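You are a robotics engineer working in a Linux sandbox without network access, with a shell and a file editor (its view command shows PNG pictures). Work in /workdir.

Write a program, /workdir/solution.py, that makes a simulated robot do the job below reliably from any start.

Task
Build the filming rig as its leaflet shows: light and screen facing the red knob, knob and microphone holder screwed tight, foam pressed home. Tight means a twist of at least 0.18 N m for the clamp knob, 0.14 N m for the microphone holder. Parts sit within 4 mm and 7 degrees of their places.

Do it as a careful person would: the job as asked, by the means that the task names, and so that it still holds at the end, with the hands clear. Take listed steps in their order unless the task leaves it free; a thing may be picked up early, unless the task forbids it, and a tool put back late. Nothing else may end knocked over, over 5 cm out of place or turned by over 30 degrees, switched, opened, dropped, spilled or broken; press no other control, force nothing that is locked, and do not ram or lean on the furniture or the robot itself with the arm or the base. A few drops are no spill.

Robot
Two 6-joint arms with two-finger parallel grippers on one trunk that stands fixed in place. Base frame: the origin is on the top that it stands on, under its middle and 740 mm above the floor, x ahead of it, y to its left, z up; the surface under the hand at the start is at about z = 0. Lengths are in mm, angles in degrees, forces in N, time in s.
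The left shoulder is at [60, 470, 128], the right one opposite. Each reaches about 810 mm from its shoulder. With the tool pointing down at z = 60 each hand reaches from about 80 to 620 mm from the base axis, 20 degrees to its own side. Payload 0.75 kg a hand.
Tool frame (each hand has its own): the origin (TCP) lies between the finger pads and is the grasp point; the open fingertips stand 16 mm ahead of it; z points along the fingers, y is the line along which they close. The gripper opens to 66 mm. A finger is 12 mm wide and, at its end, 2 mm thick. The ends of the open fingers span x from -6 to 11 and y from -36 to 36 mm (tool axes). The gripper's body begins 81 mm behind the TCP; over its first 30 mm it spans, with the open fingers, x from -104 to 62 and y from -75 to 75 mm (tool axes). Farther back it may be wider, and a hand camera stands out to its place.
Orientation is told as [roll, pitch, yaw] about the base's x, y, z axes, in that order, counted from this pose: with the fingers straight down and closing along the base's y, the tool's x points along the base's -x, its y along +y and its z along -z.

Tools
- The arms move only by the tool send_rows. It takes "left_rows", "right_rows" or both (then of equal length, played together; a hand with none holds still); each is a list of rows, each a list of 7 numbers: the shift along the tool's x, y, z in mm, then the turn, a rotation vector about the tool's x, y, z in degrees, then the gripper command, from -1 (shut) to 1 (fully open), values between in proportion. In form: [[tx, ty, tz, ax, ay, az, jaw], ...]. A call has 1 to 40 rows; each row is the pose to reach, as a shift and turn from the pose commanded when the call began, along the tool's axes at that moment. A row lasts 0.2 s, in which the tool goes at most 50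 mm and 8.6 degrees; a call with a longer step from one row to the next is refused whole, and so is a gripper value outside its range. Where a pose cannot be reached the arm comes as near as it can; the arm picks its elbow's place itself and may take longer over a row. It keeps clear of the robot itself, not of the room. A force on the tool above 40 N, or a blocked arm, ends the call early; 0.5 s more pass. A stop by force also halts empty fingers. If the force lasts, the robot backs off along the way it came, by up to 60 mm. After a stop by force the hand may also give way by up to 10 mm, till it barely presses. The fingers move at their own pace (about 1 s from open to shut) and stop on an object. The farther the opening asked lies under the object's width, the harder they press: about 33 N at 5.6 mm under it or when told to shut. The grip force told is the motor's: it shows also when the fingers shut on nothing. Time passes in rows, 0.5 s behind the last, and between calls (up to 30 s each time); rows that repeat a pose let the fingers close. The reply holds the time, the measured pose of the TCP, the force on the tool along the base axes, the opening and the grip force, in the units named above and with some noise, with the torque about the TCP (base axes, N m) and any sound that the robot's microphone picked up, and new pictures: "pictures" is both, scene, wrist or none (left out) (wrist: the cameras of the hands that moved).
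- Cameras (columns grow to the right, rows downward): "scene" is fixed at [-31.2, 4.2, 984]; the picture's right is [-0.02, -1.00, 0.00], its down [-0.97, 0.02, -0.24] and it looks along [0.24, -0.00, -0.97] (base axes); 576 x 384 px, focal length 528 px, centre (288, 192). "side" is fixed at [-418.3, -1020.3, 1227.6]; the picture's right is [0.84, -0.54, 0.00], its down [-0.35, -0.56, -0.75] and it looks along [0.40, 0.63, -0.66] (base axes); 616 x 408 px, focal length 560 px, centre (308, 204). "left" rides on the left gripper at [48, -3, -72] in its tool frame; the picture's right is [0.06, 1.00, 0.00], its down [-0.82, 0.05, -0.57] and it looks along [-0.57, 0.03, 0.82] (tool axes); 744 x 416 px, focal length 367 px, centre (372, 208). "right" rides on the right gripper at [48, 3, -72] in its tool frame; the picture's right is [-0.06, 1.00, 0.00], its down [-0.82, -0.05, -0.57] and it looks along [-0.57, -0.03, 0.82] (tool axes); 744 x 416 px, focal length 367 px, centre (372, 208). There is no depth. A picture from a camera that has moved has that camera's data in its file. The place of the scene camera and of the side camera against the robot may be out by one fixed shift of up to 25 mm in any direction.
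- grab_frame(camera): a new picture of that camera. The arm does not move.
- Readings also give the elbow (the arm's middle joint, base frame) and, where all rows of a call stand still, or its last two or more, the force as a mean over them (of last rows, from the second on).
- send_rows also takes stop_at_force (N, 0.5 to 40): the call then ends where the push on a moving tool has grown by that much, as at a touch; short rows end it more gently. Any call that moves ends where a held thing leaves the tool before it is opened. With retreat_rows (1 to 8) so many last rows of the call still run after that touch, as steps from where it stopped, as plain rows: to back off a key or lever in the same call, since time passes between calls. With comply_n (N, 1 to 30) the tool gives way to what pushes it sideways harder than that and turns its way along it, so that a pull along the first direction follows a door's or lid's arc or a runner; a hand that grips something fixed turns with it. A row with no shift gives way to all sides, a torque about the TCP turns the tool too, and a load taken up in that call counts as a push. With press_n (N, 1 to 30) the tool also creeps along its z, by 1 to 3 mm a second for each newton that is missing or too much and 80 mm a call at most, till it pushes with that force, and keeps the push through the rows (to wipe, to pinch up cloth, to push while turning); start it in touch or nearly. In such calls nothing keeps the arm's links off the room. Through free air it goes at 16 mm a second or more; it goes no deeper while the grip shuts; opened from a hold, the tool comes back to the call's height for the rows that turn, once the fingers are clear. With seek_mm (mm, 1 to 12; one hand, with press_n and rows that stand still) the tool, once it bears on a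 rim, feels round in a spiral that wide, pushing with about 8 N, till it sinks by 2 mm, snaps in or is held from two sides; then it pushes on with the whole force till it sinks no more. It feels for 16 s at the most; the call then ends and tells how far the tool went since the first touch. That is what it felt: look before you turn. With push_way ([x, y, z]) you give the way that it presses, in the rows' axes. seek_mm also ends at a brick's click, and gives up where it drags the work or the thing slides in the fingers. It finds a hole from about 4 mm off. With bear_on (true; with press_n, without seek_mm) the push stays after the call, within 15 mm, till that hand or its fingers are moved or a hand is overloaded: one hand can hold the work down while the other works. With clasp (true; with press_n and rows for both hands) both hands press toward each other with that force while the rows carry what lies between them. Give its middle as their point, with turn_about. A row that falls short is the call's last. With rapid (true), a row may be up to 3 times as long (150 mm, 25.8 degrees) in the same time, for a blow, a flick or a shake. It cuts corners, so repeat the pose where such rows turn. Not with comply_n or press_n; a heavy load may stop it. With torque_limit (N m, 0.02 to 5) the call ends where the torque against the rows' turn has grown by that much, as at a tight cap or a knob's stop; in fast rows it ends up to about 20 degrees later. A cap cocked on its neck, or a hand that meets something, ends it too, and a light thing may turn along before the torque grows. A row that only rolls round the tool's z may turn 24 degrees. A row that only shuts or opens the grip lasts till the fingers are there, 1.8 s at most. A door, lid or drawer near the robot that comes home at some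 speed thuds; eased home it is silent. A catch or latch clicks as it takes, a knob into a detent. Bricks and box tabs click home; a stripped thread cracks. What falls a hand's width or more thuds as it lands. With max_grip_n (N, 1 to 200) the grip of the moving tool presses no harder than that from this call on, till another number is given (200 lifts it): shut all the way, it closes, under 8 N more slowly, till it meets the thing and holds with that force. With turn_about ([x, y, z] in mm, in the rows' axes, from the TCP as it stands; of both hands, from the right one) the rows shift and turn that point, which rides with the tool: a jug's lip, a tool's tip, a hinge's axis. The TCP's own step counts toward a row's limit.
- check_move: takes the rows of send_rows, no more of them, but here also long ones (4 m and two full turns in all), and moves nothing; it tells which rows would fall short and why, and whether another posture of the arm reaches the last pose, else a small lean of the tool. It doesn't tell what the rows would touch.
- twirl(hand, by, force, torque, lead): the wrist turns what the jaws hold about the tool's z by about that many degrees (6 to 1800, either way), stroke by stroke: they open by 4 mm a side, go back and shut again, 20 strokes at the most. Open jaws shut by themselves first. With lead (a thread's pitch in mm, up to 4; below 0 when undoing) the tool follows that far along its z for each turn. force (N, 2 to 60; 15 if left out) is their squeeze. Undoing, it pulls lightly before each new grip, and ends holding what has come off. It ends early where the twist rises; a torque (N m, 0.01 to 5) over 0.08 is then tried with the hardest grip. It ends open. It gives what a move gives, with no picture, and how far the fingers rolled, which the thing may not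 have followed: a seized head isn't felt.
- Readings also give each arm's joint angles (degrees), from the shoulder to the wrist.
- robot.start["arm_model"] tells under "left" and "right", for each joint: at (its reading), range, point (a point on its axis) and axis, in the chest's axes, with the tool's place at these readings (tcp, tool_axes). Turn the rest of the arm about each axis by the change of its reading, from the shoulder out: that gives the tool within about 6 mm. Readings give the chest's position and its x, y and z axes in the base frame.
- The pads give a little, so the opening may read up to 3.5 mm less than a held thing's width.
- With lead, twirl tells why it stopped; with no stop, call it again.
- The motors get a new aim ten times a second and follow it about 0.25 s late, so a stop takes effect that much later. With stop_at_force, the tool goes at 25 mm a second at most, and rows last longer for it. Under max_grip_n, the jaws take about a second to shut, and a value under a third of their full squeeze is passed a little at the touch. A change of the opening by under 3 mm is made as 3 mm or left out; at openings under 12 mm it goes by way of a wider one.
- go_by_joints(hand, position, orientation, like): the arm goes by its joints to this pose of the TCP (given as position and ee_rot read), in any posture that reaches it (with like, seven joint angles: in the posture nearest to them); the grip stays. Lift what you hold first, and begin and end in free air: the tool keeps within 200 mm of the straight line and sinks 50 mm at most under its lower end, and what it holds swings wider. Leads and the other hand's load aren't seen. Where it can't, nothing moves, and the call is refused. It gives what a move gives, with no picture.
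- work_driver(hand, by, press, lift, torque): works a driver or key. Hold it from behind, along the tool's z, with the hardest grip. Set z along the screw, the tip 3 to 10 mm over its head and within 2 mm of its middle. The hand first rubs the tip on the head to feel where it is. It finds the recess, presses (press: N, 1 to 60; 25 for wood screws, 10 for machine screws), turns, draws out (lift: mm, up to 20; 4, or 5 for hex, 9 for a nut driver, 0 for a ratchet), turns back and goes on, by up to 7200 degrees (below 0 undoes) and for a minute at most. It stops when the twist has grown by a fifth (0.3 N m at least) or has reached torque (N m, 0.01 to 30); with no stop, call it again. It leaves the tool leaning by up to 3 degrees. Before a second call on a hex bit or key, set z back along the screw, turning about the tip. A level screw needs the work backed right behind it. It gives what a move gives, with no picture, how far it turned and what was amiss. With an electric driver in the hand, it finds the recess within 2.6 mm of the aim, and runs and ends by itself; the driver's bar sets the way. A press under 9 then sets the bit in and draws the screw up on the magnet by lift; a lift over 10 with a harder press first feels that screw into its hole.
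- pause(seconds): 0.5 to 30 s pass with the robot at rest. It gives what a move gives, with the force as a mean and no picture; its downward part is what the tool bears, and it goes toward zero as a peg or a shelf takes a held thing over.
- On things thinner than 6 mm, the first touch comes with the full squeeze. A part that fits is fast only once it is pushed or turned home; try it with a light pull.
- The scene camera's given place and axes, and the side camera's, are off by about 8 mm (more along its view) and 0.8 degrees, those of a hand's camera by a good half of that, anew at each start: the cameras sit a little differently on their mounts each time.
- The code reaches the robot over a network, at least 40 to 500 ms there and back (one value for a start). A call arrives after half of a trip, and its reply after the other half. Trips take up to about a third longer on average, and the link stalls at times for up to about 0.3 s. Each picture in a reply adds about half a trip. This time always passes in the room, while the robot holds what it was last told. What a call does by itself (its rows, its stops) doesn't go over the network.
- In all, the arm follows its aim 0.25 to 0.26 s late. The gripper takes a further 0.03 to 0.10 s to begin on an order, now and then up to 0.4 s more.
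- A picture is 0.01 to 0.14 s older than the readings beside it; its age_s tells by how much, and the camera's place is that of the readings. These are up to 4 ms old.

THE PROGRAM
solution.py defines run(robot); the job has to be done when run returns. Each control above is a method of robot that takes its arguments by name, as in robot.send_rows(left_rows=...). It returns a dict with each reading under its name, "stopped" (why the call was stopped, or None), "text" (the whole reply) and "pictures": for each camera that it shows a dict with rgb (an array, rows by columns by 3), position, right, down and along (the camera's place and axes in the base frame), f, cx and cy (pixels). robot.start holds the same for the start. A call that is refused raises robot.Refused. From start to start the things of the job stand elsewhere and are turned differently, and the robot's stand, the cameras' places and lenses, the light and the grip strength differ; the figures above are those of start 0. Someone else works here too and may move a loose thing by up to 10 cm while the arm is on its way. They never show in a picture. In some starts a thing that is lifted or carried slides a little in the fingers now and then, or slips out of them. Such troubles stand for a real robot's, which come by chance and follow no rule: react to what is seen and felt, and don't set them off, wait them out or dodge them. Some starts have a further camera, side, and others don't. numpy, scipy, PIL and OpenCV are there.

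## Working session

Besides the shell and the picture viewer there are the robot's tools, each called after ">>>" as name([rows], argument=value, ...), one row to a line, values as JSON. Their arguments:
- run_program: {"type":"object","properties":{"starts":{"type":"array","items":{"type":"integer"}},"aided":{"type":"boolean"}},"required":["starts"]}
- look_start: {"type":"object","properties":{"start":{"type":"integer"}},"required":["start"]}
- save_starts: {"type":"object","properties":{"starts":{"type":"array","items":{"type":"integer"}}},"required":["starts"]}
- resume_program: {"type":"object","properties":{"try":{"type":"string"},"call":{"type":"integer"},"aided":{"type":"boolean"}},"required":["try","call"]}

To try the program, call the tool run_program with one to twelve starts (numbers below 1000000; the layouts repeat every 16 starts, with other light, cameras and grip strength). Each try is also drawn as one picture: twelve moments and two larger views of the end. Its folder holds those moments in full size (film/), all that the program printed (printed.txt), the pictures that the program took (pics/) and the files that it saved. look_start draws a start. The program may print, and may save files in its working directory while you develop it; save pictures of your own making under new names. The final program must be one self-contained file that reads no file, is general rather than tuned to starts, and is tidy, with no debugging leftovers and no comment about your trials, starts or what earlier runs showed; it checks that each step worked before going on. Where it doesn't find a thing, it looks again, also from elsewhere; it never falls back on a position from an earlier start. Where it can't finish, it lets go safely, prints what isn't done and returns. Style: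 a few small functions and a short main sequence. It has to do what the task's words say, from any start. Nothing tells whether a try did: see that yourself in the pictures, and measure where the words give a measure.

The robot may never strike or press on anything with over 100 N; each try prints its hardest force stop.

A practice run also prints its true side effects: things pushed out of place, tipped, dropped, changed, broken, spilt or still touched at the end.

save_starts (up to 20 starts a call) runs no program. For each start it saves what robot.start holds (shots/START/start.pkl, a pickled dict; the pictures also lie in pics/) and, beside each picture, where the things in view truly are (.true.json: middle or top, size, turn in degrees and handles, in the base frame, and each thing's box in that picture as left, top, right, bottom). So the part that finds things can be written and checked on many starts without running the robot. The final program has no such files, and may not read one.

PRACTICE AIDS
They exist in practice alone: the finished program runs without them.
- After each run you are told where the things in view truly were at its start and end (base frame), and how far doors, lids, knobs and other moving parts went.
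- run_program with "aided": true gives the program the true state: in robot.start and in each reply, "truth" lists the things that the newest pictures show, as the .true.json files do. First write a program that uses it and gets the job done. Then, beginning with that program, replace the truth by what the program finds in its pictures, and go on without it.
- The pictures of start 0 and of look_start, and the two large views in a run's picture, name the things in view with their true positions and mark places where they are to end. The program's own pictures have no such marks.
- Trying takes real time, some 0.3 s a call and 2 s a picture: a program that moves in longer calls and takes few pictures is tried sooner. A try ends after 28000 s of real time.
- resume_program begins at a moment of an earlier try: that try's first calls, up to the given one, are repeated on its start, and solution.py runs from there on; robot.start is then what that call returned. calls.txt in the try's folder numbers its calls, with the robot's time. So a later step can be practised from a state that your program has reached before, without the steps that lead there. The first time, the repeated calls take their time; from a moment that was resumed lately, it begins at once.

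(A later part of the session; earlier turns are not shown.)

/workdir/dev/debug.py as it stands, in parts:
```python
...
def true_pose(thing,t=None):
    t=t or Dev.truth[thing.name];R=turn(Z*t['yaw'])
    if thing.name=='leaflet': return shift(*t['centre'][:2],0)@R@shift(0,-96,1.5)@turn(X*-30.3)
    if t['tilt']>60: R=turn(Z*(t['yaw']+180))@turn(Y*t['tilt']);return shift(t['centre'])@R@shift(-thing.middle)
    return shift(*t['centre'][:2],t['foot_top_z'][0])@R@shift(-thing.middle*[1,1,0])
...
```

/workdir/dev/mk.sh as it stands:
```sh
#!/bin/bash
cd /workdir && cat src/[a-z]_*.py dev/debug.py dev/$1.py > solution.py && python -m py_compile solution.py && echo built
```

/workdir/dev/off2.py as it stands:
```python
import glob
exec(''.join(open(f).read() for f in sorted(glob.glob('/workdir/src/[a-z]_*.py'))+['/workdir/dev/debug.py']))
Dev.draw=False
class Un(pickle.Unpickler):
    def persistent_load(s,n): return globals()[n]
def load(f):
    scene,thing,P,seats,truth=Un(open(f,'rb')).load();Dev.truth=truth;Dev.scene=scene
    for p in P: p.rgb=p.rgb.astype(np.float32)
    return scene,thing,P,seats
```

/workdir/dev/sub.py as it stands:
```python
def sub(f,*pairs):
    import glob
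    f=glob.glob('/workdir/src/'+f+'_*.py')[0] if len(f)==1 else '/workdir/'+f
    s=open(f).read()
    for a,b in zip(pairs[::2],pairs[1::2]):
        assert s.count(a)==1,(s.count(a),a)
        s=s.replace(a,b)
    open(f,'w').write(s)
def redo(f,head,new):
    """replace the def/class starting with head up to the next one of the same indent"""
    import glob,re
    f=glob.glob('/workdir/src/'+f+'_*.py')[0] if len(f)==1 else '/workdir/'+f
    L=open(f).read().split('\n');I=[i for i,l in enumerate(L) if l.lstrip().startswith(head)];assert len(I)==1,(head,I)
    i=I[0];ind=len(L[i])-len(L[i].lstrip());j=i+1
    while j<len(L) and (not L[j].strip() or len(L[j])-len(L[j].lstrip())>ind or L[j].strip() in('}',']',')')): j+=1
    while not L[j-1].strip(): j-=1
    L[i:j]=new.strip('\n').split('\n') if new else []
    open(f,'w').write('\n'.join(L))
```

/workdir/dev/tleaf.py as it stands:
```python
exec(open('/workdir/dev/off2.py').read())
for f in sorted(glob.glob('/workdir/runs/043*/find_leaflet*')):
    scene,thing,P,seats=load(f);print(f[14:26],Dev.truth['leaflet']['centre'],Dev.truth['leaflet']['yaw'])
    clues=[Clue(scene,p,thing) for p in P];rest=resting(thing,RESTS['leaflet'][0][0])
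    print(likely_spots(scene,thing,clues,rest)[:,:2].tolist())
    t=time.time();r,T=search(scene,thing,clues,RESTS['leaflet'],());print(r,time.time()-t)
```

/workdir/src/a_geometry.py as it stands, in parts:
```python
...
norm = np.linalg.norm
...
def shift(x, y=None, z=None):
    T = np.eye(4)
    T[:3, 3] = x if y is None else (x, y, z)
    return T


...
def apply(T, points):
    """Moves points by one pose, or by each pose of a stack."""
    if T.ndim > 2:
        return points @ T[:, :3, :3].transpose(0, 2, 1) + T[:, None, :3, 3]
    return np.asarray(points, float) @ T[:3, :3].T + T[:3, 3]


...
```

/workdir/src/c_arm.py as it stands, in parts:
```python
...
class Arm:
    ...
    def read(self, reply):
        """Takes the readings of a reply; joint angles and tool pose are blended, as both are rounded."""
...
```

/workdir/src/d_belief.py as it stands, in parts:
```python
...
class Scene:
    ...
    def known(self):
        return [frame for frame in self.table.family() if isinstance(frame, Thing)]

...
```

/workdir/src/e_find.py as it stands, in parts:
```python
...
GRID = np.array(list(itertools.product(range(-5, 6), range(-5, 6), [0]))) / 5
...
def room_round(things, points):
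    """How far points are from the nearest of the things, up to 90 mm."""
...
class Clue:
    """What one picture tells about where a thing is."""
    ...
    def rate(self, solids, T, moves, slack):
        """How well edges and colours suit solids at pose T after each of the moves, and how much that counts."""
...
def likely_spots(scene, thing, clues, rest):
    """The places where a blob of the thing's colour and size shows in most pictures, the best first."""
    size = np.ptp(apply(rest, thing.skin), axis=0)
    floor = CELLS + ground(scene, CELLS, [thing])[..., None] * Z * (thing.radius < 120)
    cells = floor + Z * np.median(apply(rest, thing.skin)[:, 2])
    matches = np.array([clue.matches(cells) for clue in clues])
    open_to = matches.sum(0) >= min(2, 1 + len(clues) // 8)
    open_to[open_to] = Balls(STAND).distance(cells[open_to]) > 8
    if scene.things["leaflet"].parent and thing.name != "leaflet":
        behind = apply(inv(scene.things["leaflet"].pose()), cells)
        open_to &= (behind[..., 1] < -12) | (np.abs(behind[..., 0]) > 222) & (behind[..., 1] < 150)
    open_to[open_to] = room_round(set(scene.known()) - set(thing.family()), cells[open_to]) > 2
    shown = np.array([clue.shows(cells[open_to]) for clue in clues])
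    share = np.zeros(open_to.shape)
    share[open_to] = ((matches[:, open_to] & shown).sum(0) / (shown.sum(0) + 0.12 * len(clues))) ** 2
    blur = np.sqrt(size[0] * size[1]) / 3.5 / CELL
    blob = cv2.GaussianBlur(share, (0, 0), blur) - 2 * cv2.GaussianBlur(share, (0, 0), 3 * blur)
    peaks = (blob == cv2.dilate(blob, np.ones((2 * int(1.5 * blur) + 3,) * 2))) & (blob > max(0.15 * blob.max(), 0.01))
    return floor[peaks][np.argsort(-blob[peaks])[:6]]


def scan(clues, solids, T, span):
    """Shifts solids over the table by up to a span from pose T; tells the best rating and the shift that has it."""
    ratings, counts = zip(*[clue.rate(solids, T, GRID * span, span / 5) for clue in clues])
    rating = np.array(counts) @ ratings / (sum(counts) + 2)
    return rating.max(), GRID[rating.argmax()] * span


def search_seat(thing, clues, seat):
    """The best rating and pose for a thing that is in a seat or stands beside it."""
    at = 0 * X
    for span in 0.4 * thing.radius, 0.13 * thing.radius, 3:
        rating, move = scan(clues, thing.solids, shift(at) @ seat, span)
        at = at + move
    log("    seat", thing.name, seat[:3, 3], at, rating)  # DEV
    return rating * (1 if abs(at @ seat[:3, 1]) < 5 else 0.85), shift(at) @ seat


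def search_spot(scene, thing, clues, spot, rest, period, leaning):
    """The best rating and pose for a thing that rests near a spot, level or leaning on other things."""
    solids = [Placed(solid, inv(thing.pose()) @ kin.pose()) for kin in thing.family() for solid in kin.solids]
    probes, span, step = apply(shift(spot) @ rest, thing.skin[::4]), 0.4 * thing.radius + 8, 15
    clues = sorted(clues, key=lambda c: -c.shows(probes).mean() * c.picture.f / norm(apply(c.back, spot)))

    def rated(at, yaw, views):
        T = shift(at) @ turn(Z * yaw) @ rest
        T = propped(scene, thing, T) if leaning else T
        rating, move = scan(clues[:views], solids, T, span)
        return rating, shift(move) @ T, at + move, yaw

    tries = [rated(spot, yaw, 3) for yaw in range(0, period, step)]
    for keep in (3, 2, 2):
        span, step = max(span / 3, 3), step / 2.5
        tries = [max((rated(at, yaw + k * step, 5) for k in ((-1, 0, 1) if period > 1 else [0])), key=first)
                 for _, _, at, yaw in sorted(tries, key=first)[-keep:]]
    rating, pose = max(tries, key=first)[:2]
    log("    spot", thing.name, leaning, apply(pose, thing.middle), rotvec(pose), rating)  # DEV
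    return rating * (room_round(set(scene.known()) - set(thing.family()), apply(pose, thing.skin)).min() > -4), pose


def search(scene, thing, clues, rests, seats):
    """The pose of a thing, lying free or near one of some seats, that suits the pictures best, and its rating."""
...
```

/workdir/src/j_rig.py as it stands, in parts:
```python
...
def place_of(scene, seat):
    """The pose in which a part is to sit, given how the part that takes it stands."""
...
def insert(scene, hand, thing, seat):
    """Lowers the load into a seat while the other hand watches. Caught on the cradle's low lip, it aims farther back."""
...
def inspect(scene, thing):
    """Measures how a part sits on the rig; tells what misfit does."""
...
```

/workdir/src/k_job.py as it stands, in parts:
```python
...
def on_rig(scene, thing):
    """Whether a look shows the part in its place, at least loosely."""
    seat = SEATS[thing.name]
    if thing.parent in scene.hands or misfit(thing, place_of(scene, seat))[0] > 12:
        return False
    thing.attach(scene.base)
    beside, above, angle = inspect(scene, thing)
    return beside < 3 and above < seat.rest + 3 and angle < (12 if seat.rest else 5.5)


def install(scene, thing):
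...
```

```bash
cd /workdir; python - <<'E'
import sys;sys.path.insert(0,'dev')
from sub import *
redo('e','def scan(','''
def scan(clues, solids, T, moves, slack):
    """Tries solids at pose T after each of some shifts; tells the best rating and the shift that has it."""
    ratings, counts = zip(*[clue.rate(solids, T, moves, slack) for clue in clues])
    rating = np.array(counts) @ ratings / (sum(counts) + 2)
    return rating.max(), moves[rating.argmax()]
''')
sub('e','shift(at) @ seat, span)','shift(at) @ seat, GRID * span, span / 5)','solids, T, span)\n','solids, T, GRID * span, span / 5)\n',
'''    rating, pose = max(tries, key=first)[:2]
''','''    rating, pose = max(tries, key=first)[:2]
    if thing.name == "leaflet":  # Its panels repeat, so all places along its foot are tried.
        for moves, slack in (np.outer(range(-240, 241, 4), pose[:3, 0]), 2), (GRID * 5, 0.6):
            rating, move = scan(clues, solids, pose, moves, slack)
            pose = shift(move) @ pose
''','''    if scene.things["leaflet"].parent and thing.name != "leaflet":
''','''    if thing.name == "leaflet":
        open_to &= cells[..., 0] > 200
    elif scene.things["leaflet"].parent:
''')
sub('k','''    beside, above, angle = inspect(scene, thing)
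    return beside < 3 and above < seat.rest + 3 and angle < (12 if seat.rest else 5.5)
''','''    beside, above, angle = inspect(scene, thing)
    askew = norm(apply(thing.pose() - place_of(scene, seat), thing.middle)[:2])
    return beside < 3 and above < seat.rest + 3 and (angle < 12 if seat.rest else angle < 5.5 and askew < 2.8)
''')
E
python dev/tleaf.py; dev/mk.sh r3
```

```text
043_start101 [618.0, -175.0, 133.0] -90.0
[[554.0, -92.0], [428.0, 556.0]]
[0 0s]     spot leaflet False [ 603.36 -173.43  131.88] [-23.75  23.75 -87.71] 0.77
0.7700966826731415 2.214823007583618
043_start121 [608.0, -236.0, 133.0] -86.0
[[572.0, -218.0], [446.0, 616.0]]
[0 0s]     spot leaflet False [ 589.68 -237.36  131.88] [-24.28  22.8  -84.21] 0.68
0.6840492799517094 2.238144636154175
043_start124 [560.0, -131.0, 133.0] -86.0
[[518.0, -56.0], [386.0, 616.0]]
[0 0s]     spot leaflet False [538.21 -26.53 131.88] [-24.28  22.8  -84.21] 0.53
[0 0s]     spot leaflet False [387.68 675.78 131.88] [-30.3   0.    0. ] 0.4
0.4026262869995227 3.165396213531494
043_start27/ [585.0, -289.0, 133.0] -93.0
[[548.0, -200.0], [440.0, 538.0]]
[0 0s]     spot leaflet False [ 573.42 -285.88  131.88] [-23.19  24.69 -91.2 ] 0.7
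0.6951637180029093 2.3341763019561768
built
```

```bash
cd /workdir; cat > dev/tleaf2.py <<'E'
exec(open('/workdir/dev/off2.py').read())
scene,thing,P,seats=load('/workdir/runs/043_start124/find_leaflet_44.pkl')
clues=[Clue(scene,p,thing) for p in P];G=true_pose(thing);print(apply(G,thing.middle))
for d in(0,-105):
    T=G@shift(d,0,0);r,m=scan(clues,thing.solids,T,GRID*10,2);T=shift(m)@T;print(d,r,m,scan(clues,thing.solids,T,GRID*3,.6))
    print([('%.2f/%d'%(lambda a:(a[0][0],a[1]))(c.rate(thing.solids,T,GRID[:1]*0,2))) for c in clues])
    mv=np.outer(range(-240,241,15),T[:3,0]);R,C=zip(*[c.rate(thing.solids,T,mv,2) for c in clues]);print(np.array(C)@R/(sum(C)+2))
    print(room_round(scene.known(),apply(T,thing.skin)).min())
E
python dev/tleaf2.py
```

```text
[ 542.25 -132.24  132.37]
0 0.8265004063857435 [ 2. -2.  0.] (np.float64(0.7985541820879095), array([0.6, 0.6, 0. ]))
['0.81/10', '0.76/8', '0.84/7', '0.69/7', '0.86/7', '0.90/5', '0.86/8', '0.00/0', '0.91/7', '0.90/9', '0.84/7', '0.92/7', '0.84/8', '0.88/7']
[0.16 0.16 0.17 0.16 0.17 0.2  0.21 0.25 0.24 0.3  0.3  0.33 0.36 0.39 0.44 0.48 0.83 0.57 0.47 0.44 0.43 0.35 0.32 0.37 0.28 0.23 0.22 0.22 0.2  0.18 0.19 0.14 0.13]
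65.89246846331169
-105 0.5542471213182082 [2. 2. 0.] (np.float64(0.5356453721161669), array([ 1.2, -0.6,  0. ]))
['0.52/10', '0.51/8', '0.36/9', '0.47/7', '0.68/8', '0.91/5', '0.81/6', '0.00/0', '0.44/9', '0.65/9', '0.65/7', '0.38/5', '0.66/6', '0.47/6']
[0.1  0.11 0.14 0.15 0.13 0.16 0.19 0.21 0.23 0.28 0.28 0.29 0.36 0.39 0.46 0.45 0.56 0.51 0.51 0.5  0.49 0.49 0.45 0.5  0.42 0.34 0.31 0.28 0.25 0.22 0.21 0.19 0.15]
-5.88347446213698
```

```bash
cd /workdir; python - <<'E'
import sys;sys.path.insert(0,'dev')
from sub import *
redo('e','def scan(','''
def scan(clues, solids, T, span):
    """Shifts solids over the table by up to a span from pose T; tells the best rating and the shift that has it."""
    ratings, counts = zip(*[clue.rate(solids, T, GRID * span, span / 5) for clue in clues])
    rating = np.array(counts) @ ratings / (sum(counts) + 2)
    return rating.max(), GRID[rating.argmax()] * span
''')
sub('e','shift(at) @ seat, GRID * span, span / 5)','shift(at) @ seat, span)','solids, T, GRID * span, span / 5)\n','solids, T, span)\n',
'''    rating, pose = max(tries, key=first)[:2]
    if thing.name == "leaflet":  # Its panels repeat, so all places along its foot are tried.
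        for moves, slack in (np.outer(range(-240, 241, 4), pose[:3, 0]), 2), (GRID * 5, 0.6):
            rating, move = scan(clues, solids, pose, moves, slack)
            pose = shift(move) @ pose
''','''        if thing.name == "leaflet" and 6 < span < 20:  # Its panels look alike, so all places along its foot are tried.
            _, pose, at, yaw = max(tries, key=first)
            tries = [rated(at + along_foot * pose[:3, 0], yaw, 8) for along_foot in range(-220, 221, 20)]
    rating, pose = max(tries, key=first)[:2]
''')
E
python dev/tleaf.py; dev/mk.sh r3
```

```text
043_start101 [618.0, -175.0, 133.0] -90.0
[[554.0, -92.0], [428.0, 556.0]]
[0 0s]     spot leaflet False [ 605.36 -172.64  131.88] [-23.89  23.5  -86.78] 0.79
0.7922194467115056 2.3892407417297363
043_start121 [608.0, -236.0, 133.0] -86.0
[[572.0, -218.0], [446.0, 616.0]]
[0 0s]     spot leaflet False [ 589.68 -237.36  131.88] [-24.28  22.8  -84.21] 0.68
0.6762912509892263 2.329559087753296
043_start124 [560.0, -131.0, 133.0] -86.0
[[518.0, -56.0], [386.0, 616.0]]
[0 0s]     spot leaflet False [ 545.33 -133.07  131.88] [-24.42  22.55 -83.28] 0.8
0.7986805257114817 2.3890435695648193
043_start27/ [585.0, -289.0, 133.0] -93.0
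[[548.0, -200.0], [440.0, 538.0]]
[0 0s]     spot leaflet False [ 572.42 -285.88  131.88] [-23.19  24.69 -91.2 ] 0.77
0.7660855657828887 2.2418057918548584
built
```

```bash
cd /workdir && ls && ls src dev && wc -l src/* && cat dev/final.sh dev/mk.sh && ls runs | tail -20
```

```text
__pycache__
data
dev
final_v1.py
pics
runs
shots
solution.py
src
src_bak1
src_bak2
src_bak3
start0
view
dev:
col.py
debug.py
e1.py
e10.py
e11.py
e2.py
e3.py
e4.py
e5.py
e6.py
e7.py
e8.py
e9.py
f.sh
final.sh
fing.py
fing2.py
fing3.py
fit0.py
fit1.py
handfit.py
kin.py
lib0.py
mk.sh
mont.py
off.py
off2.py
phone_stats.py
pr.sh
r1.py
r2.py
r3.py
r4.py
rec.sh
sheet.py
small.py
small2.py
snap.py
sub.py
sum.sh
t2.py
tfind.py
tleaf.py
tleaf2.py
tplan.py
tplan2.py
treg.py
tring.py
worst.py

src:
a_geometry.py
b_models.py
c_arm.py
d_belief.py
e_find.py
f_plan.py
g_grasp.py
h_look.py
i_handle.py
j_rig.py
k_job.py
   291 src/a_geometry.py
   132 src/b_models.py
   140 src/c_arm.py
   460 src/d_belief.py
   181 src/e_find.py
    82 src/f_plan.py
   204 src/g_grasp.py
   151 src/h_look.py
   158 src/i_handle.py
   223 src/j_rig.py
    99 src/k_job.py
  2121 total
#!/bin/bash
cd /workdir && cat src/[a-z]_*.py | grep -v '# DEV$' > solution.py && python -m py_compile solution.py && (python -m pyflakes solution.py 2>/dev/null; grep -nE '\b(log|note|noted|told)\(' solution.py | grep -v 'np\.log\|# Colours'; wc -l solution.py; awk 'length>125' solution.py | wc -l)
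#!/bin/bash
cd /workdir && cat src/[a-z]_*.py dev/debug.py dev/$1.py > solution.py && python -m py_compile solution.py && echo built
040_start98
040_start99
041_start101
042_start112
042_start113
042_start114
042_start115
042_start116
042_start118
042_start119
042_start120
042_start121
042_start122
042_start123
042_start124
043_start101
043_start121
043_start124
043_start27
x009_start1
```

```bash
cd /workdir && cat dev/r3.py dev/rec.sh dev/sum.sh
```

```text
def run(robot):
    robot=Spy(robot)
    try:
        scene,D=restore(robot)
        if not D:
            persist(scene,lambda:take_stock(scene),3);errors(scene)
        else: DROP.clear()
        for name in SEATS:
            thing=scene.things[name]
            if thing.fast or name in SKIP: continue
            if D and D['extra'] and D['label']==name: recover(scene,Setback('x'),False)
            else: checkpoint(scene,name)
            ok=persist(scene, lambda: install(scene, thing), 8)
            errors(scene);log('RESULT',name,ok)
            if name==LAST: break
        persist(scene,lambda:stand_clear(scene),3)
        for c in scene.cameras: scene.study(scene.take(c))
        verdict()
    except Exception: flush();traceback.print_exc(file=__import__('sys').stdout)
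    flush();print(time.process_time());print(' '*3000)

_travel=travel
def travel(scene,hand,q,opening=None):
    L=[t for t in scene.loads(hand) if t.name in DROP]
    if not L: return _travel(scene,hand,q,opening)
    thing=L[0];DROP.discard(thing.name);arm=hand.arm;send=arm.send
    def cut(aims,**o):
        arm.send=send;n=1+int(abs(arm.q[0]*1000))%3
        steps=untwist(inv(forward(arm.aim)[0])@forward(aims[:n+1])[0])
        jaw=[-1]*n+[2*(arm.gap+5)/WIDEST-1]
        rows=np.c_[steps,jaw[:len(steps)]];arm.read(arm.robot.send_rows(**{arm.name+'_rows':np.vstack([rows,rows[-1]]).tolist()}));arm.aim=arm.q if arm.reply['stopped'] else aims[n]
        return dict(stopped=None)
    arm.send=cut;_travel(scene,hand,q,opening)
    arm.opening=arm.gap;draw_back(hand,45*Z);arm.grip(0)
    for c in scene.cameras[:1]: scene.take(c)
    log('DROPPED',Dev.truth.get(thing.name));checkpoint(scene,thing.name,'dropped')
    raise Setback('INJECTED %s gap %.1f'%(thing.name,hand.arm.gap))
_find=find
def find(scene,thing,pictures,rests,least=0.45,seats=()):
    if seats or thing.name in DUMP:
        import copy
        r=scene.robot;scene.robot=None
        for h in scene.hands: h.arm.robot=None;h.arm.__dict__.pop('send',None)
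        P=[copy.copy(p) for p in pictures]
        for p in P: p.rgb=p.rgb.astype(np.uint8);p.__dict__.pop('edge_distances',None)
        import io
        class Pk(pickle.Pickler):
            def persistent_id(s,o): return o.__name__ if isinstance(o,type) and globals().get(o.__name__) is o and o.__module__==Scene.__module__ else None
        try:
            with open('find_%s_%d.pkl'%(thing.name,Dev.calls),'wb') as f: Pk(f).dump((scene,thing,P,seats,dict(Dev.truth)))
        except Exception as e: print('nodump',e)
        scene.robot=r
        for h in scene.hands: h.arm.robot=r
    return _find(scene,thing,pictures,rests,least,seats)
DUMP=();LAST='phone';SKIP=('holder',);DROP={'phone'}
#!/bin/bash
for d in $(ls -d /workdir/runs/$1_start* | sort -V); do echo "== $(basename $d)"; sed -n '/DROPPED/,$p' $d/printed.txt | grep -E "DROPPED|refound|scoop |SETBACK|RESULT|Error|marks" | grep -v INJECTED | sed -E "s/^\[[0-9]+ [0-9]+s\] *//; s/'name': //; s/'size': \[[^]]*\], //; s/, 'box.*//; s/\.0([],])/\1/g" | cut -c1-${W:-110} | head -${N:-8}; grep -h RESULT $d/printed.txt | tail -1; done
#!/bin/bash
# sum.sh RUNPREFIX : setbacks and verdicts
for d in $(ls -d /workdir/runs/$1_start* | sort -V); do echo "== $(basename $d) $(grep -c 'RESULT.*True' $d/printed.txt)/8"; grep -E "SETBACK|RESULT.*False|VERDICT|Error|Exception|HEARD|STOP" $d/printed.txt | grep -v "torque\|heard: snap" | cut -c1-${W:-230} | head -${N:-9}; done
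```

```bash
cd /workdir && cat src/a_geometry.py src/b_models.py src/c_arm.py
```

```text
"""Builds the filming rig: cradle, knob, holder, post, ring light, phone, microphone, foam.

Lengths are in mm and angles in degrees; a pose is a 4 x 4 matrix. The edges of simple solid models are
fitted to the pictures, and one Kalman filter keeps the poses of the parts and the errors of arms and cameras.
"""
import collections
import contextlib
import dataclasses
import functools
import itertools

import cv2
import numpy as np
from scipy.spatial import ConvexHull
from scipy.spatial.distance import cdist
from scipy.spatial.transform import Rotation

X, Y, Z = np.eye(3)
norm = np.linalg.norm
random = np.random.default_rng(0)


# ---------------------------------------------------------------- poses

def first(row):
    return row[0]


def unit(v):
    return v / np.maximum(norm(v, axis=-1, keepdims=True), 1e-9)


def shift(x, y=None, z=None):
    T = np.eye(4)
    T[:3, 3] = x if y is None else (x, y, z)
    return T


def turn(vector):
    T = np.eye(4)
    T[:3, :3] = cv2.Rodrigues(np.radians(vector))[0]
    return T


def twist(v):
    """The pose given by three shifts and a rotation vector."""
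    T = turn(v[3:])
    T[:3, 3] = v[:3]
    return T


def rotvec(T):
    return Rotation.from_matrix(T[..., :3, :3]).as_rotvec(degrees=True)


def untwist(T):
    return np.concatenate([T[..., :3, 3], rotvec(T)], -1)


def inv(T):
    out = np.eye(4)
    out[:3, :3] = T[:3, :3].T
    out[:3, 3] = -T[:3, 3] @ T[:3, :3]
    return out


def apply(T, points):
    """Moves points by one pose, or by each pose of a stack."""
    if T.ndim > 2:
        return points @ T[:, :3, :3].transpose(0, 2, 1) + T[:, None, :3, 3]
    return np.asarray(points, float) @ T[:3, :3].T + T[:3, 3]


def adjoint(T):
    """Tells a small twist, given in the axes of T, in the outer axes."""
    A = np.kron(np.eye(2), T[:3, :3])
    A[:3, 3:] = np.radians(np.cross(T[:3, 3], T[:3, :3].T).T)
    return A


def wrap(angle, period=360):
    return (angle + period / 2) % period - period / 2


def heading(v):
    return np.degrees(np.arctan2(v[..., 1], v[..., 0]))


def angle_between(a, b):
    return np.degrees(np.arccos(np.clip(unit(a) @ unit(b), -1, 1)))


def aligning(a, b):
    """The shortest turn that takes direction a to direction b."""
    return turn(unit(np.cross(a, b)) * angle_between(a, b))


# ---------------------------------------------------------------- solids

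def slab(origin, way, low, high):
    """Where rays enter and leave the space between two planes."""
    way = np.where(np.abs(way) < 1e-9, 1e-9, way)
    a, b = (low - origin) / way, (high - origin) / way
    return np.minimum(a, b), np.maximum(a, b)


def barrel(origin, way, radius):
    """Where rays enter and leave an endless cylinder about z."""
    a = (way[:, :2] ** 2).sum(1) + 1e-12
    b = (origin[:, :2] * way[:, :2]).sum(1)
    disc = b * b - a * ((origin[:, :2] ** 2).sum(1) - radius ** 2)
    root = np.sqrt(np.maximum(disc, 0))
    return np.where(disc > 0, (-b - root) / a, 9.0), np.where(disc > 0, (root - b) / a, -9.0)


def along(a, b, step):
    """Points on a straight edge, with its direction."""
    n = int(np.clip(norm(b - a) / step + 0.37, 1, 150))
    return a + np.outer((np.arange(n) + 0.5) / n, b - a), np.tile(unit(b - a), (n, 1))


class Box:
    """A block with rounded or sharp edges, perhaps with a square hole down through it."""

    def __init__(self, x, y, z, rounding=0.0, wall=0.0):
        self.low, self.high = np.array([x, y, z], float).T
        self.rounding, self.wall = rounding, wall
        self.middle = (self.low + self.high) / 2

    def edges(self, eye, step):
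        """Yields points, directions and the way out of the outline (zero on creases)."""
        ends, faces = (self.low + self.rounding, self.high - self.rounding), (eye < self.low, eye > self.high)
        for k, si, sj in itertools.product(range(3), (0, 1), (0, 1)):
            i, j = (k + 1) % 3, (k + 2) % 3
            a, b = ends[0].copy(), ends[1].copy()
            a[i] = b[i] = ends[si][i]
            a[j] = b[j] = ends[sj][j]
            facing = int(faces[si][i]) + int(faces[sj][j])
            if facing == 1 or (facing == 2 and not self.rounding):
                points, ways = along(a, b, step)
                out = unit(np.cross(b - a, a - eye))
                out *= np.sign(out @ (a - self.middle)) * (facing == 1)
                yield points + out * self.rounding, ways, np.tile(out, (len(points), 1))
        if self.wall:
            (x0, y0), (x1, y1) = self.low[:2] + self.wall, self.high[:2] - self.wall
            mouth = np.array([[x, y, self.high[2]] for x, y in ((x0, y0), (x1, y0), (x1, y1), (x0, y1))])
            for a, b in zip(mouth, np.roll(mouth, 1, 0)):
                points, ways = along(a, b, step)
                yield points, ways, 0 * ways

    def hides(self, points, eye, skin):
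        grow = skin - 0.45 * self.rounding
        near, far = slab(points, eye - points, self.low - grow, self.high + grow)
        return np.maximum(near.max(1), 0) < np.minimum(far.min(1), 1)

    def distance(self, points):
        d = np.abs(points - self.middle) - (self.high - self.low) / 2
        return norm(np.maximum(d, 0), axis=1) + np.minimum(d.max(1), 0)


class Faint(Box):
    """A block whose own edges don't show."""

    def edges(self, eye, step):
        return ()


class Round:
    """A solid of revolution, given as (radius, height) pairs; rims lists the circles that show as edges."""

    def __init__(self, profile, rims=None, bore=0.0):
        self.profile, self.bore = np.array(profile, float), bore
        self.rims = profile if rims is None else rims
        self.middle = Z * self.profile[:, 1].mean()

    def edges(self, eye, step):
        for radius, z in self.rims:
            a = np.linspace(0, 2 * np.pi, int(np.clip(6.3 * radius / step + 0.37, 8, 160)), endpoint=False)
            spokes = np.c_[np.cos(a), np.sin(a), 0 * a]
            points, ways = spokes * radius + Z * z, np.cross(Z, spokes)
            out = unit(np.cross(ways, points - eye))
            behind = [self.pierced(points + s * 0.7 * out, eye, 0.0, -1) for s in (-1, 1)]
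            out *= (behind[0] * 1.0 - behind[1])[:, None]
            yield points, ways, out
        for (r0, z0), (r1, z1) in zip(self.profile, self.profile[1:]):
            slope = (r1 - r0) / (z1 - z0)
            cosine = (r0 + slope * (eye[2] - z0)) / (norm(eye[:2]) + 1e-9)
            for side in (-1, 1) if abs(cosine) < 1 else ():
                a = np.arctan2(eye[1], eye[0]) + side * np.arccos(cosine)
                spoke = np.array([np.cos(a), np.sin(a), 0])
                points, ways = along(spoke * r0 + Z * z0, spoke * r1 + Z * z1, step)
                yield points, ways, np.tile(unit(spoke - slope * Z), (len(ways), 1))

    def pierced(self, points, eye, skin, start):
        way, hit = eye - points, np.zeros(len(points), bool)
        for (r0, z0), (r1, z1) in zip(self.profile, self.profile[1:]):
            near, far = slab(points[:, 2], way[:, 2], z0 - skin, z1 + skin)
            a, b = barrel(points, way, min(r0, r1) + skin)
            near, far = np.maximum(np.maximum(near, a), start), np.minimum(np.minimum(far, b), 1)
            through = False
            if self.bore:
                a, b = barrel(points, way, self.bore - skin)
                through = (a <= near) & (far <= b)
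            hit |= (near < far) & ~np.asarray(through)
        return hit

    def hides(self, points, eye, skin):
        return self.pierced(points, eye, skin, 0)

    def distance(self, points):
        (z0, z1), r = self.profile[[0, -1], 1], norm(points[:, :2], axis=1)
        outside = r - np.interp(points[:, 2], self.profile[:, 1], self.profile[:, 0])
        d = np.c_[np.maximum(outside, self.bore - r), np.abs(points[:, 2] - (z0 + z1) / 2) - (z1 - z0) / 2]
        return norm(np.maximum(d, 0), axis=1) + np.minimum(d.max(1), 0)


class Dome(Round):
    """The upper half of a squashed ball."""

    def __init__(self, radius, foot, top):
        a = np.radians([0, 25, 45, 65, 88])
        super().__init__(np.c_[radius * np.cos(a), foot + (top - foot) * np.sin(a)], [])
        self.scale, self.foot = np.array([radius, radius, top - foot]), Z * foot

    def edges(self, eye, step):
        e = (eye - self.foot) / self.scale
        u = unit(np.cross(e, [0.3, 0.2, 1.0]))
        v = unit(np.cross(e, u))
        a = np.linspace(0, 2 * np.pi, int(np.clip(6 * self.scale[0] / step + 0.37, 8, 160)), endpoint=False)[:, None]
        ball = e / (e @ e) + np.sqrt(max(1 - 1 / (e @ e), 0)) * (u * np.cos(a) + v * np.sin(a))
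        up = ball[:, 2] > 0
        ways = unit((v * np.cos(a) - u * np.sin(a)) * self.scale)
        yield (ball * self.scale + self.foot)[up], ways[up], unit(ball / self.scale)[up]


class Placed:
    """A solid moved to a pose, and perhaps stretched a little."""

    def __init__(self, solid, T):
        self.solid, self.T, self.back, self.middle = solid, T, np.linalg.inv(T), apply(T, solid.middle)

    def edges(self, eye, step):
        for points, ways, out in self.solid.edges(apply(self.back, eye), step):
            yield apply(self.T, points), ways @ self.T[:3, :3].T, out @ self.back[:3, :3]

    def hides(self, points, eye, skin):
        return self.solid.hides(apply(self.back, points), apply(self.back, eye), skin)

    def distance(self, points):
        return self.solid.distance(apply(self.back, points))


class Hull:
    """A convex solid round some corners; lines lists the edges that show well."""

    def __init__(self, corners, lines=()):
        self.planes, self.lines, self.middle = ConvexHull(corners).equations, lines, np.mean(corners, 0)

    def edges(self, eye, step):
        for a, b in self.lines:
            points, ways = along(a, b, step)
            out = unit(np.cross(b - a, a - eye))
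            yield points, ways, np.tile(out * np.sign(out @ (a - self.middle)), (len(points), 1))

    def hides(self, points, eye, skin):
        rate = (eye - points) @ self.planes[:, :3].T + 1e-12
        crossing = (skin - self.planes[:, 3] - points @ self.planes[:, :3].T) / rate
        return np.where(rate < 0, crossing, 0).max(1) < np.where(rate > 0, crossing, 1).min(1)


class Balls:
    """A rough solid made of balls, given as rows of centre and radius."""

    def __init__(self, rows):
        self.centres, self.radii = rows[:, :3], rows[:, 3]

    def hides(self, points, eye, skin):
        to = self.centres - eye
        nearest = np.clip(unit(points - eye) @ to.T, 0, norm(points - eye, axis=1)[:, None])
        square = (to ** 2).sum(1) - 2 * nearest * (unit(points - eye) @ to.T) + nearest ** 2
        return ((square < (self.radii + skin) ** 2) & (norm(to, axis=1) > self.radii + 40)).any(1)

    def distance(self, points):
        return (cdist(points, self.centres) - self.radii).min(1)


def rod(a, b, radius, count):
    """A row of balls."""
    return np.c_[np.linspace(a, b, count), np.full(count, radius)]


# ---------------------------------------------------------------- the things and the robot's body

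def square(half, x=0, y=0):
    return (x - half, x + half), (y - half, y + half)


DECK, HUB = 16, 98 * Z
SOLIDS = {
    "base": [Box((-125, 125), (-80, 80), (0.7, DECK), 3.5),
             Box(*square(12.4, -30, 48), (DECK, 44.1), wall=2.5),
             Placed(Round([(3, DECK), (3, 34)]), shift(-30, -52, 0)),
             Placed(Round([(3, DECK), (3, 26)]), shift(92, 0, 0)),
             Faint((-59, -56), (-55, 5), (DECK, 18.9)),
             Faint((-4, -1), (-55, 5), (DECK, 18.9))],
    "board": [Box(*square(95), (0, 12), 2),
              Box(*square(14, 50, -65), (12, 34)),
              Box((-40, 40), (5.2, 13), (12, 27)),
              Box((-40, 40), (-13, -5.2), (12, 27)),
              Box(*square(8, 0, 65), (12, 40)),
              Placed(Round([(14.5, 12), (14.5, 34)], [(14.5, 12), (14.5, 34), (10.5, 34)]), shift(-45, -62, 0))],
    "leaflet": [Box((-210, 210), (0, 3), (0, 305), 1)],
    "cradle": [Box((-25, 25), (-16.5, 61.7), (0, 6)),
               Box((-25, 25), (41.5, 44.5), (5, 20)),
               Box((-24.8, 24.8), (43, 46.5), (5, 18)),
               Box((-25, 25), (58.7, 61.7), (5, 34)),
               Box((-24.8, 24.8), (56.7, 60), (5, 32)),
               Round([(3.55, 0), (3.55, 6)])],
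    "knob": [Round([(8.8, 0), (8.8, 15)]),
             Round([(13.5, 15), (13.5, 26)], [(13.5, 15), (13.5, 26), (3, 26)])],
    "holder": [Round([(11.75, 0), (11.75, 41.3)], [(11.75, 0), (3, 0)]),
               Round([(14.5, 41.3), (14.5, 64)], [(14.5, 41.3), (14.5, 64), (10.5, 62.5)], 10.9)],
    "post": [Box(*square(7.8), (0, 95))],
    "ring": [Placed(Round([(72.5, -10), (72.5, 10)], [(r, y) for r in (72.5, 49.6) for y in (-10, -6, 10)], 49.6),
                    shift(HUB) @ turn(X * -90)),
             Box(*square(11.9), (0, 28))],
    "phone": [Box((-72, 72), (-4.5, 4.5), (0, 70), 3.3)],
    "microphone": [Round([(10, 0), (10, 58.5)], [(10, 0)]),
                   Round([(17, 58.5), (17, 61.5)]),
                   Round([(13, 61.5), (13, 76)], [(13, 61.5)]),
                   Dome(13, 76, 89)],
    "foam": [Round([(21, 0), (21, 25.5)], [(21, 0)]), Dome(21, 25.5, 42)],
}

ROUND_PARTS = ("knob", "holder", "microphone", "foam")

# A part's place on base or board, what takes it, and how far above that place it first meets it and rests unfastened.
Seat = collections.namedtuple("Seat", "pose host entry rest")
SEATS = {
    "cradle": Seat(shift(-30, -52, DECK), "base", 18, 0),
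    "knob": Seat(shift(-30, -52, DECK + 6), "base", 12, 6),
    "holder": Seat(shift(92, 0, DECK), "base", 10, 4),
    "post": Seat(shift(-30, 48, DECK), "base", 28.3, 0),
    "ring": Seat(shift(-30, 48, DECK + 73), "post", 22, 0),
    "phone": Seat(shift(-30, -0.4, DECK + 6), "cradle", 28, 0),
    "microphone": Seat(shift(92, 0, DECK + 40), "holder", 24, 0),
    "foam": Seat(shift(92, 0, DECK + 102), "microphone", 27, 4),
}
STORED = {
    "post": Seat(shift(50, -65, 12), "board", 22, 0),
    "ring": Seat(shift(0, 65, 18), "board", 22, 0),
    "phone": Seat(shift(0, 0, 12), "board", 15, 0),
}
TIGHT = {"knob": 0.18, "holder": 0.14}

# The ways a thing may rest, usual ones first: its tilt as a rotation vector, and the turn after which it looks alike.
RESTS = {
    "base": [(0 * X, 360)],
    "board": [(0 * X, 360)],
    "leaflet": [(-30.3 * X, 360)],
    "cradle": [(0 * X, 360), (-90 * X, 360), (90 * Y, 360), (-90 * Y, 360), (159 * X, 360)],
    "knob": [(0 * X, 1), (180 * Y, 1), (72.6 * Y, 360), (90 * Y, 360)],
    "holder": [(86 * Y, 360), (0 * X, 1), (180 * Y, 1)],
    "post": [(90 * Y, 180), (0 * X, 90)],
    "ring": [(90 * X, 360), (-90 * X, 360), (0 * X, 360)],
    "phone": [(90 * X, 180)],
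    "microphone": [(0 * X, 1), (83.3 * Y, 360)],
    "foam": [(0 * X, 1), (90 * Y, 360)],
}

# Colours against the table's, as ranges of log(red / green), log(blue / green) and log(brightness).
METAL, BLACK = ((-0.25, -0.04), (0.06, 0.35), (-0.9, 1)), ((-0.4, 0.3), (-0.4, 0.45), (-4, -0.9))
MIRRORED = ((-0.2, 0.05), (-0.08, 0.2), (-1.2, -0.35))
RED, PINK = ((0.4, 2), (-0.3, 0.3), (-2, 0.3)), ((0.14, 0.4), (0.15, 0.4), (-0.8, 0.5))
COLOURS = {
    "base": [((-0.22, -0.07), (0.15, 0.32), (-1, -0.03))],
    "board": [((0.08, 0.32), (-0.27, 0.06), (-1.2, -0.1))],
    "leaflet": [((-0.2, -0.04), (0.05, 0.21), (-0.7, 0.4))],
    "cradle": [((-0.18, -0.02), (0.05, 0.25), (-0.15, 1))],
    "knob": [RED],
    "holder": [METAL, MIRRORED],
    "post": [METAL, MIRRORED],
    "ring": [METAL, BLACK],
    "phone": [PINK, METAL, BLACK],
    "microphone": [METAL, BLACK],
    "foam": [((-1.2, -0.3), (0.4, 1.2), (-2, 0.3))],
}

# For things whose outline is the same after a half turn: the axes of those turns, and coloured spots that tell them apart.
MARKS = {
    "ring": ([Z], [(HUB + 61 * spoke + y * Y, [colour]) for spoke in (X, Z, -X) for y, colour in ((-10, METAL), (10, BLACK))]),
    "phone": ([Z, X, Y], [((0, 4.5, 50), [PINK]), ((58, 4.5, 14), [PINK]), ((-58, 4.5, 56), [METAL, BLACK]),
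                          ((0, -4.5, 50), [METAL, BLACK]), ((62.5, -4.5, 35), [RED]), ((-66, -4.5, 35), [BLACK])]),
}

WIDEST = 66.0
FINGER = np.array([[8.6, 0, 15.4], [-1.2, 0, 15.5], [8.6, 1.85, 15.4], [-1.2, 1.85, 15.5],
                   [19, 5.1, -36], [-19.8, 5.1, -36], [19, 24.5, -36], [-19.8, 24.5, -36]])
KNUCKLE = np.array(list(itertools.product((-25, 25), (5, 28), (-38, -81))), float)
FINGER_BALLS = np.vstack([rod(a, b, 0.5, 11) for a, b in zip(FINGER[:4], FINGER[4:])]
                         + [rod((x, 16, -44), (x, 16, -60), 12.5, 2) for x in (-13, 13)])
HAND_BALLS = np.vstack([rod((x, -64, -82), (x, 64, -82), 13, 9) for x in (-15, 15)]
                       + [rod((-5, 0, -112), (0, 0, -200), 33, 4), rod((36, 0, -80), (53, 0, -79), 10, 2)]
                       + [rod((-88, y, -105), (-62, y, -115), 21, 2) for y in (-9, 9)])
STAND = np.vstack([rod((0, 0, 5), (0, 0, 20), 58, 2), rod((0, 0, 70), (-110, 0, 620), 36, 20)]
                  + [rod((60, y, -30), (60, y, 30), r, n) for y in (-470, 470) for r, n in ((115, 1), (85, 2))])


def finger_solids(gap):
    solids = []
    for side in (1, -1):
        c, knuckle = [(corners + Y * gap / 2) * [1, side, 1] for corners in (FINGER, KNUCKLE)]
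        solids += [Hull(c, [(c[0], c[1]), (c[1], c[5]), (c[2], 0.2 * c[2] + 0.8 * c[6])]), Hull(knuckle)]
    return solids


OPEN_FINGERS = finger_solids(WIDEST)


def finger_balls(gap):
    return np.vstack([(FINGER_BALLS + [0, gap / 2, 0, 0]) * [1, side, 1, 1] for side in (1, -1)])


# ---------------------------------------------------------------- arms

SIDE = {"left": 1, "right": -1}
UPPER_ARM, UPPER_BEND, FOREARM, TOOL = 305.89, 11.225, 300.0, 199.75
JOINT_RANGE = np.array([[-170, -95, 28, -160, 16, -168], [170, 66, 165, 160, 121, 168]])
SAG = np.array([[0, 0.22, -0.33, 0, 0, 0], [0, -0.0033, 0, 0, 0, 0]])
FRICTION = np.array([[0.17, 0.22, 0.45, 0.18, 0.22, 0.2], [0, 0.0019, 0, 0, 0, 0]])
ROLL = np.eye(6)[5]


def forward(q):
    """Tool poses and elbow places, from the shoulder, for joint angles (one set or many)."""
    waist, upper, fore = np.radians([q[..., 0], q[..., 1] + UPPER_BEND, q[..., 1] + q[..., 2]])

    def link(lean):
        return np.stack([np.sin(lean) * np.cos(waist), np.sin(lean) * np.sin(waist), np.cos(lean)], -1)

    T = np.zeros(q.shape[:-1] + (4, 4)) + np.eye(4)
    T[..., :3, :3] = (Rotation.from_euler("ZY", np.stack([waist, fore], -1)).as_matrix()
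                      @ Rotation.from_euler("ZYZ", q[..., 3:], degrees=True).as_matrix())
    T[..., :3, 3] = UPPER_ARM * link(upper) + FOREARM * link(fore) + TOOL * T[..., :3, 2]
    return T, UPPER_ARM * link(upper)


def backward(T):
    """The joint angles for tool poses, whatever their range; a pose too far off stretches the arm."""
    wrist = T[..., :3, 3] - TOOL * T[..., :3, 2]
    bend = np.arccos(np.clip(((wrist ** 2).sum(-1) - UPPER_ARM ** 2 - FOREARM ** 2) / (2 * UPPER_ARM * FOREARM), -1, 1))
    upper = (np.arctan2(norm(wrist[..., :2], axis=-1), wrist[..., 2])
             - np.arctan2(FOREARM * np.sin(bend), UPPER_ARM + FOREARM * np.cos(bend)))
    waist = np.arctan2(wrist[..., 1], wrist[..., 0])
    M = Rotation.from_euler("ZY", np.stack([waist, upper + bend], -1)).inv().as_matrix() @ T[..., :3, :3]
    angles = [waist, upper, bend, np.arctan2(M[..., 1, 2], M[..., 0, 2]), np.arccos(np.clip(M[..., 2, 2], -1, 1)),
              np.arctan2(M[..., 2, 1], -M[..., 2, 0])]
    return np.degrees(np.stack(angles, -1)) + [0, -UPPER_BEND, UPPER_BEND, 0, 0, 0]


def spare_range(q):
    """How many degrees are left to the nearest end of a joint's range."""
    return np.minimum(q - JOINT_RANGE[0], JOINT_RANGE[1] - q).min(-1)


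def lead(q, ways):
    """How far the aims have to be ahead of joints that move these ways (-1 to 1); it grows with the arm's reach."""
    T = forward(q)[0]
    reach = norm(T[..., :2, 3] - 120 * T[..., :2, 2], axis=-1, keepdims=True)
    return SAG[0] + SAG[1] * reach + (FRICTION[0] + FRICTION[1] * reach) * ways


def resample(path, step):
    """Joint angles along a path, with the way gone so far (a degree of the tool's turn counts as 5.5 mm)."""
    dense = np.vstack([np.linspace(a, b, 30) for a, b in zip(path, path[1:])])
    T = forward(dense)[0]
    moves = untwist(np.linalg.inv(T[:-1]) @ T[1:])
    gone = np.r_[0, np.cumsum(np.maximum(norm(moves[:, :3], axis=1), 5.5 * norm(moves[:, 3:], axis=1)) + 1e-9)]
    marks = np.linspace(0, gone[-1], int(gone[-1] / step) + 2)
    return np.array([np.interp(marks, gone, joint) for joint in dense.T]).T


class Setback(Exception):
    """A step didn't work out."""


class NoWay(Setback):
    """A hand can't get to a posture."""


class Lost(Setback):
    """A thing has to be looked for again."""

    def __init__(self, thing, trouble="isn't where it was"):
        super().__init__(f"the {thing.name} {trouble}")
        self.thing = thing


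class Arm:
    """One arm as its motors read it: q are the joint angles, aim is what they were last told."""

    def __init__(self, robot, name):
        self.robot, self.name = robot, name
        self.shoulder = shift(60, 470 * SIDE[name], 128)
        self.read(robot.start)
        self.aim, self.opening = self.q + lead(self.q, 0.6), self.gap
        self.settled_at, self.trim = np.zeros((2, 6))

    def read(self, reply):
        """Takes the readings of a reply; joint angles and tool pose are blended, as both are rounded."""
        self.reply, flip = reply, -SIDE[self.name]
        mine = {key[len(self.name) + 1:]: value for key, value in reply.items() if key.startswith(self.name)}
        self.gap, self.squeeze = mine["finger_gap"], mine["grip_force"]
        self.force, self.torque = np.array(mine["contact_force"]), np.array(mine["torque"])
        q = np.delete(mine["joint angles"], 2) * [flip, 1, 1, flip, 1, flip]
        roll, pitch, yaw = mine["ee_rot"]
        told = shift(mine["position"]) @ turn(Z * yaw) @ turn(Y * pitch) @ turn(X * roll) @ turn(Y * 180)
        back, weight = inv(forward(q)[0]), np.repeat([0.4, 0.6], 3)
        J = (untwist(back @ forward(q + 0.01 * np.eye(6))[0]) * weight).T / 0.01
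        self.q = q + np.linalg.solve(J.T @ J + np.eye(6), J.T @ (untwist(back @ inv(self.shoulder) @ told) * weight))

    def send(self, aims, **options):
        """Plays joint aims as rows, with more rows between those that lie too far apart."""
        aims = np.vstack([resample(pair, 43)[1:] for pair in zip([self.aim, *aims], aims)])
        for part in np.array_split(aims, (len(aims) + 39) // 40):
            steps = untwist(inv(forward(self.aim)[0]) @ forward(part)[0])
            rows = np.c_[steps, np.full(len(steps), np.clip(2 * self.opening / WIDEST - 1, -1, 1))]
            reply = self.robot.send_rows(**{self.name + "_rows": rows.tolist()}, **options)
            self.read(reply)
            self.aim = self.q if reply["stopped"] else part[-1]
            if reply["stopped"]:
                break
        return reply

    def must(self, reply):
        if reply["stopped"]:
            raise Setback(f"the {self.name} hand {reply['stopped']}")

    def grip(self, opening, **options):
        self.opening = opening
        return self.send([self.aim] * 2, **options)

    def follow(self, path, speed=32):
        """Goes along a path of joint angles, easing in and out and leading each joint by its friction."""
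        fine = resample([self.q, *path], speed / 6)
        last = len(fine) - 1
        ramp = [k for k in (1, 3, 7) if k < last]
        marks = sorted({*ramp, *range(7, last - 7, 6), *(last - k for k in ramp), last})
        ways = np.tanh((fine[marks] - fine[np.array(marks) - 1]) * 800 / speed)
        self.must(self.send(fine[marks] + lead(fine[marks], ways)))
        self.aim = np.clip(self.aim, self.q + lead(self.q, -1) - 1.5, self.q + lead(self.q, 1) + 1.5)

    def reset_aim(self):
        """Tells the arm a pose outright, so that its aim is known exactly again."""
        T = self.shoulder @ forward(self.q)[0] @ turn(Y * 180)
        orientation = Rotation.from_matrix(T[:3, :3]).as_euler("xyz", degrees=True)
        with contextlib.suppress(self.robot.Refused):
            reply = self.robot.go_by_joints(hand=self.name, position=T[:3, 3].tolist(), orientation=orientation.tolist(),
                                            like=self.reply[self.name + "_joint angles"])
            self.aim = self.q
            self.read(reply)
```

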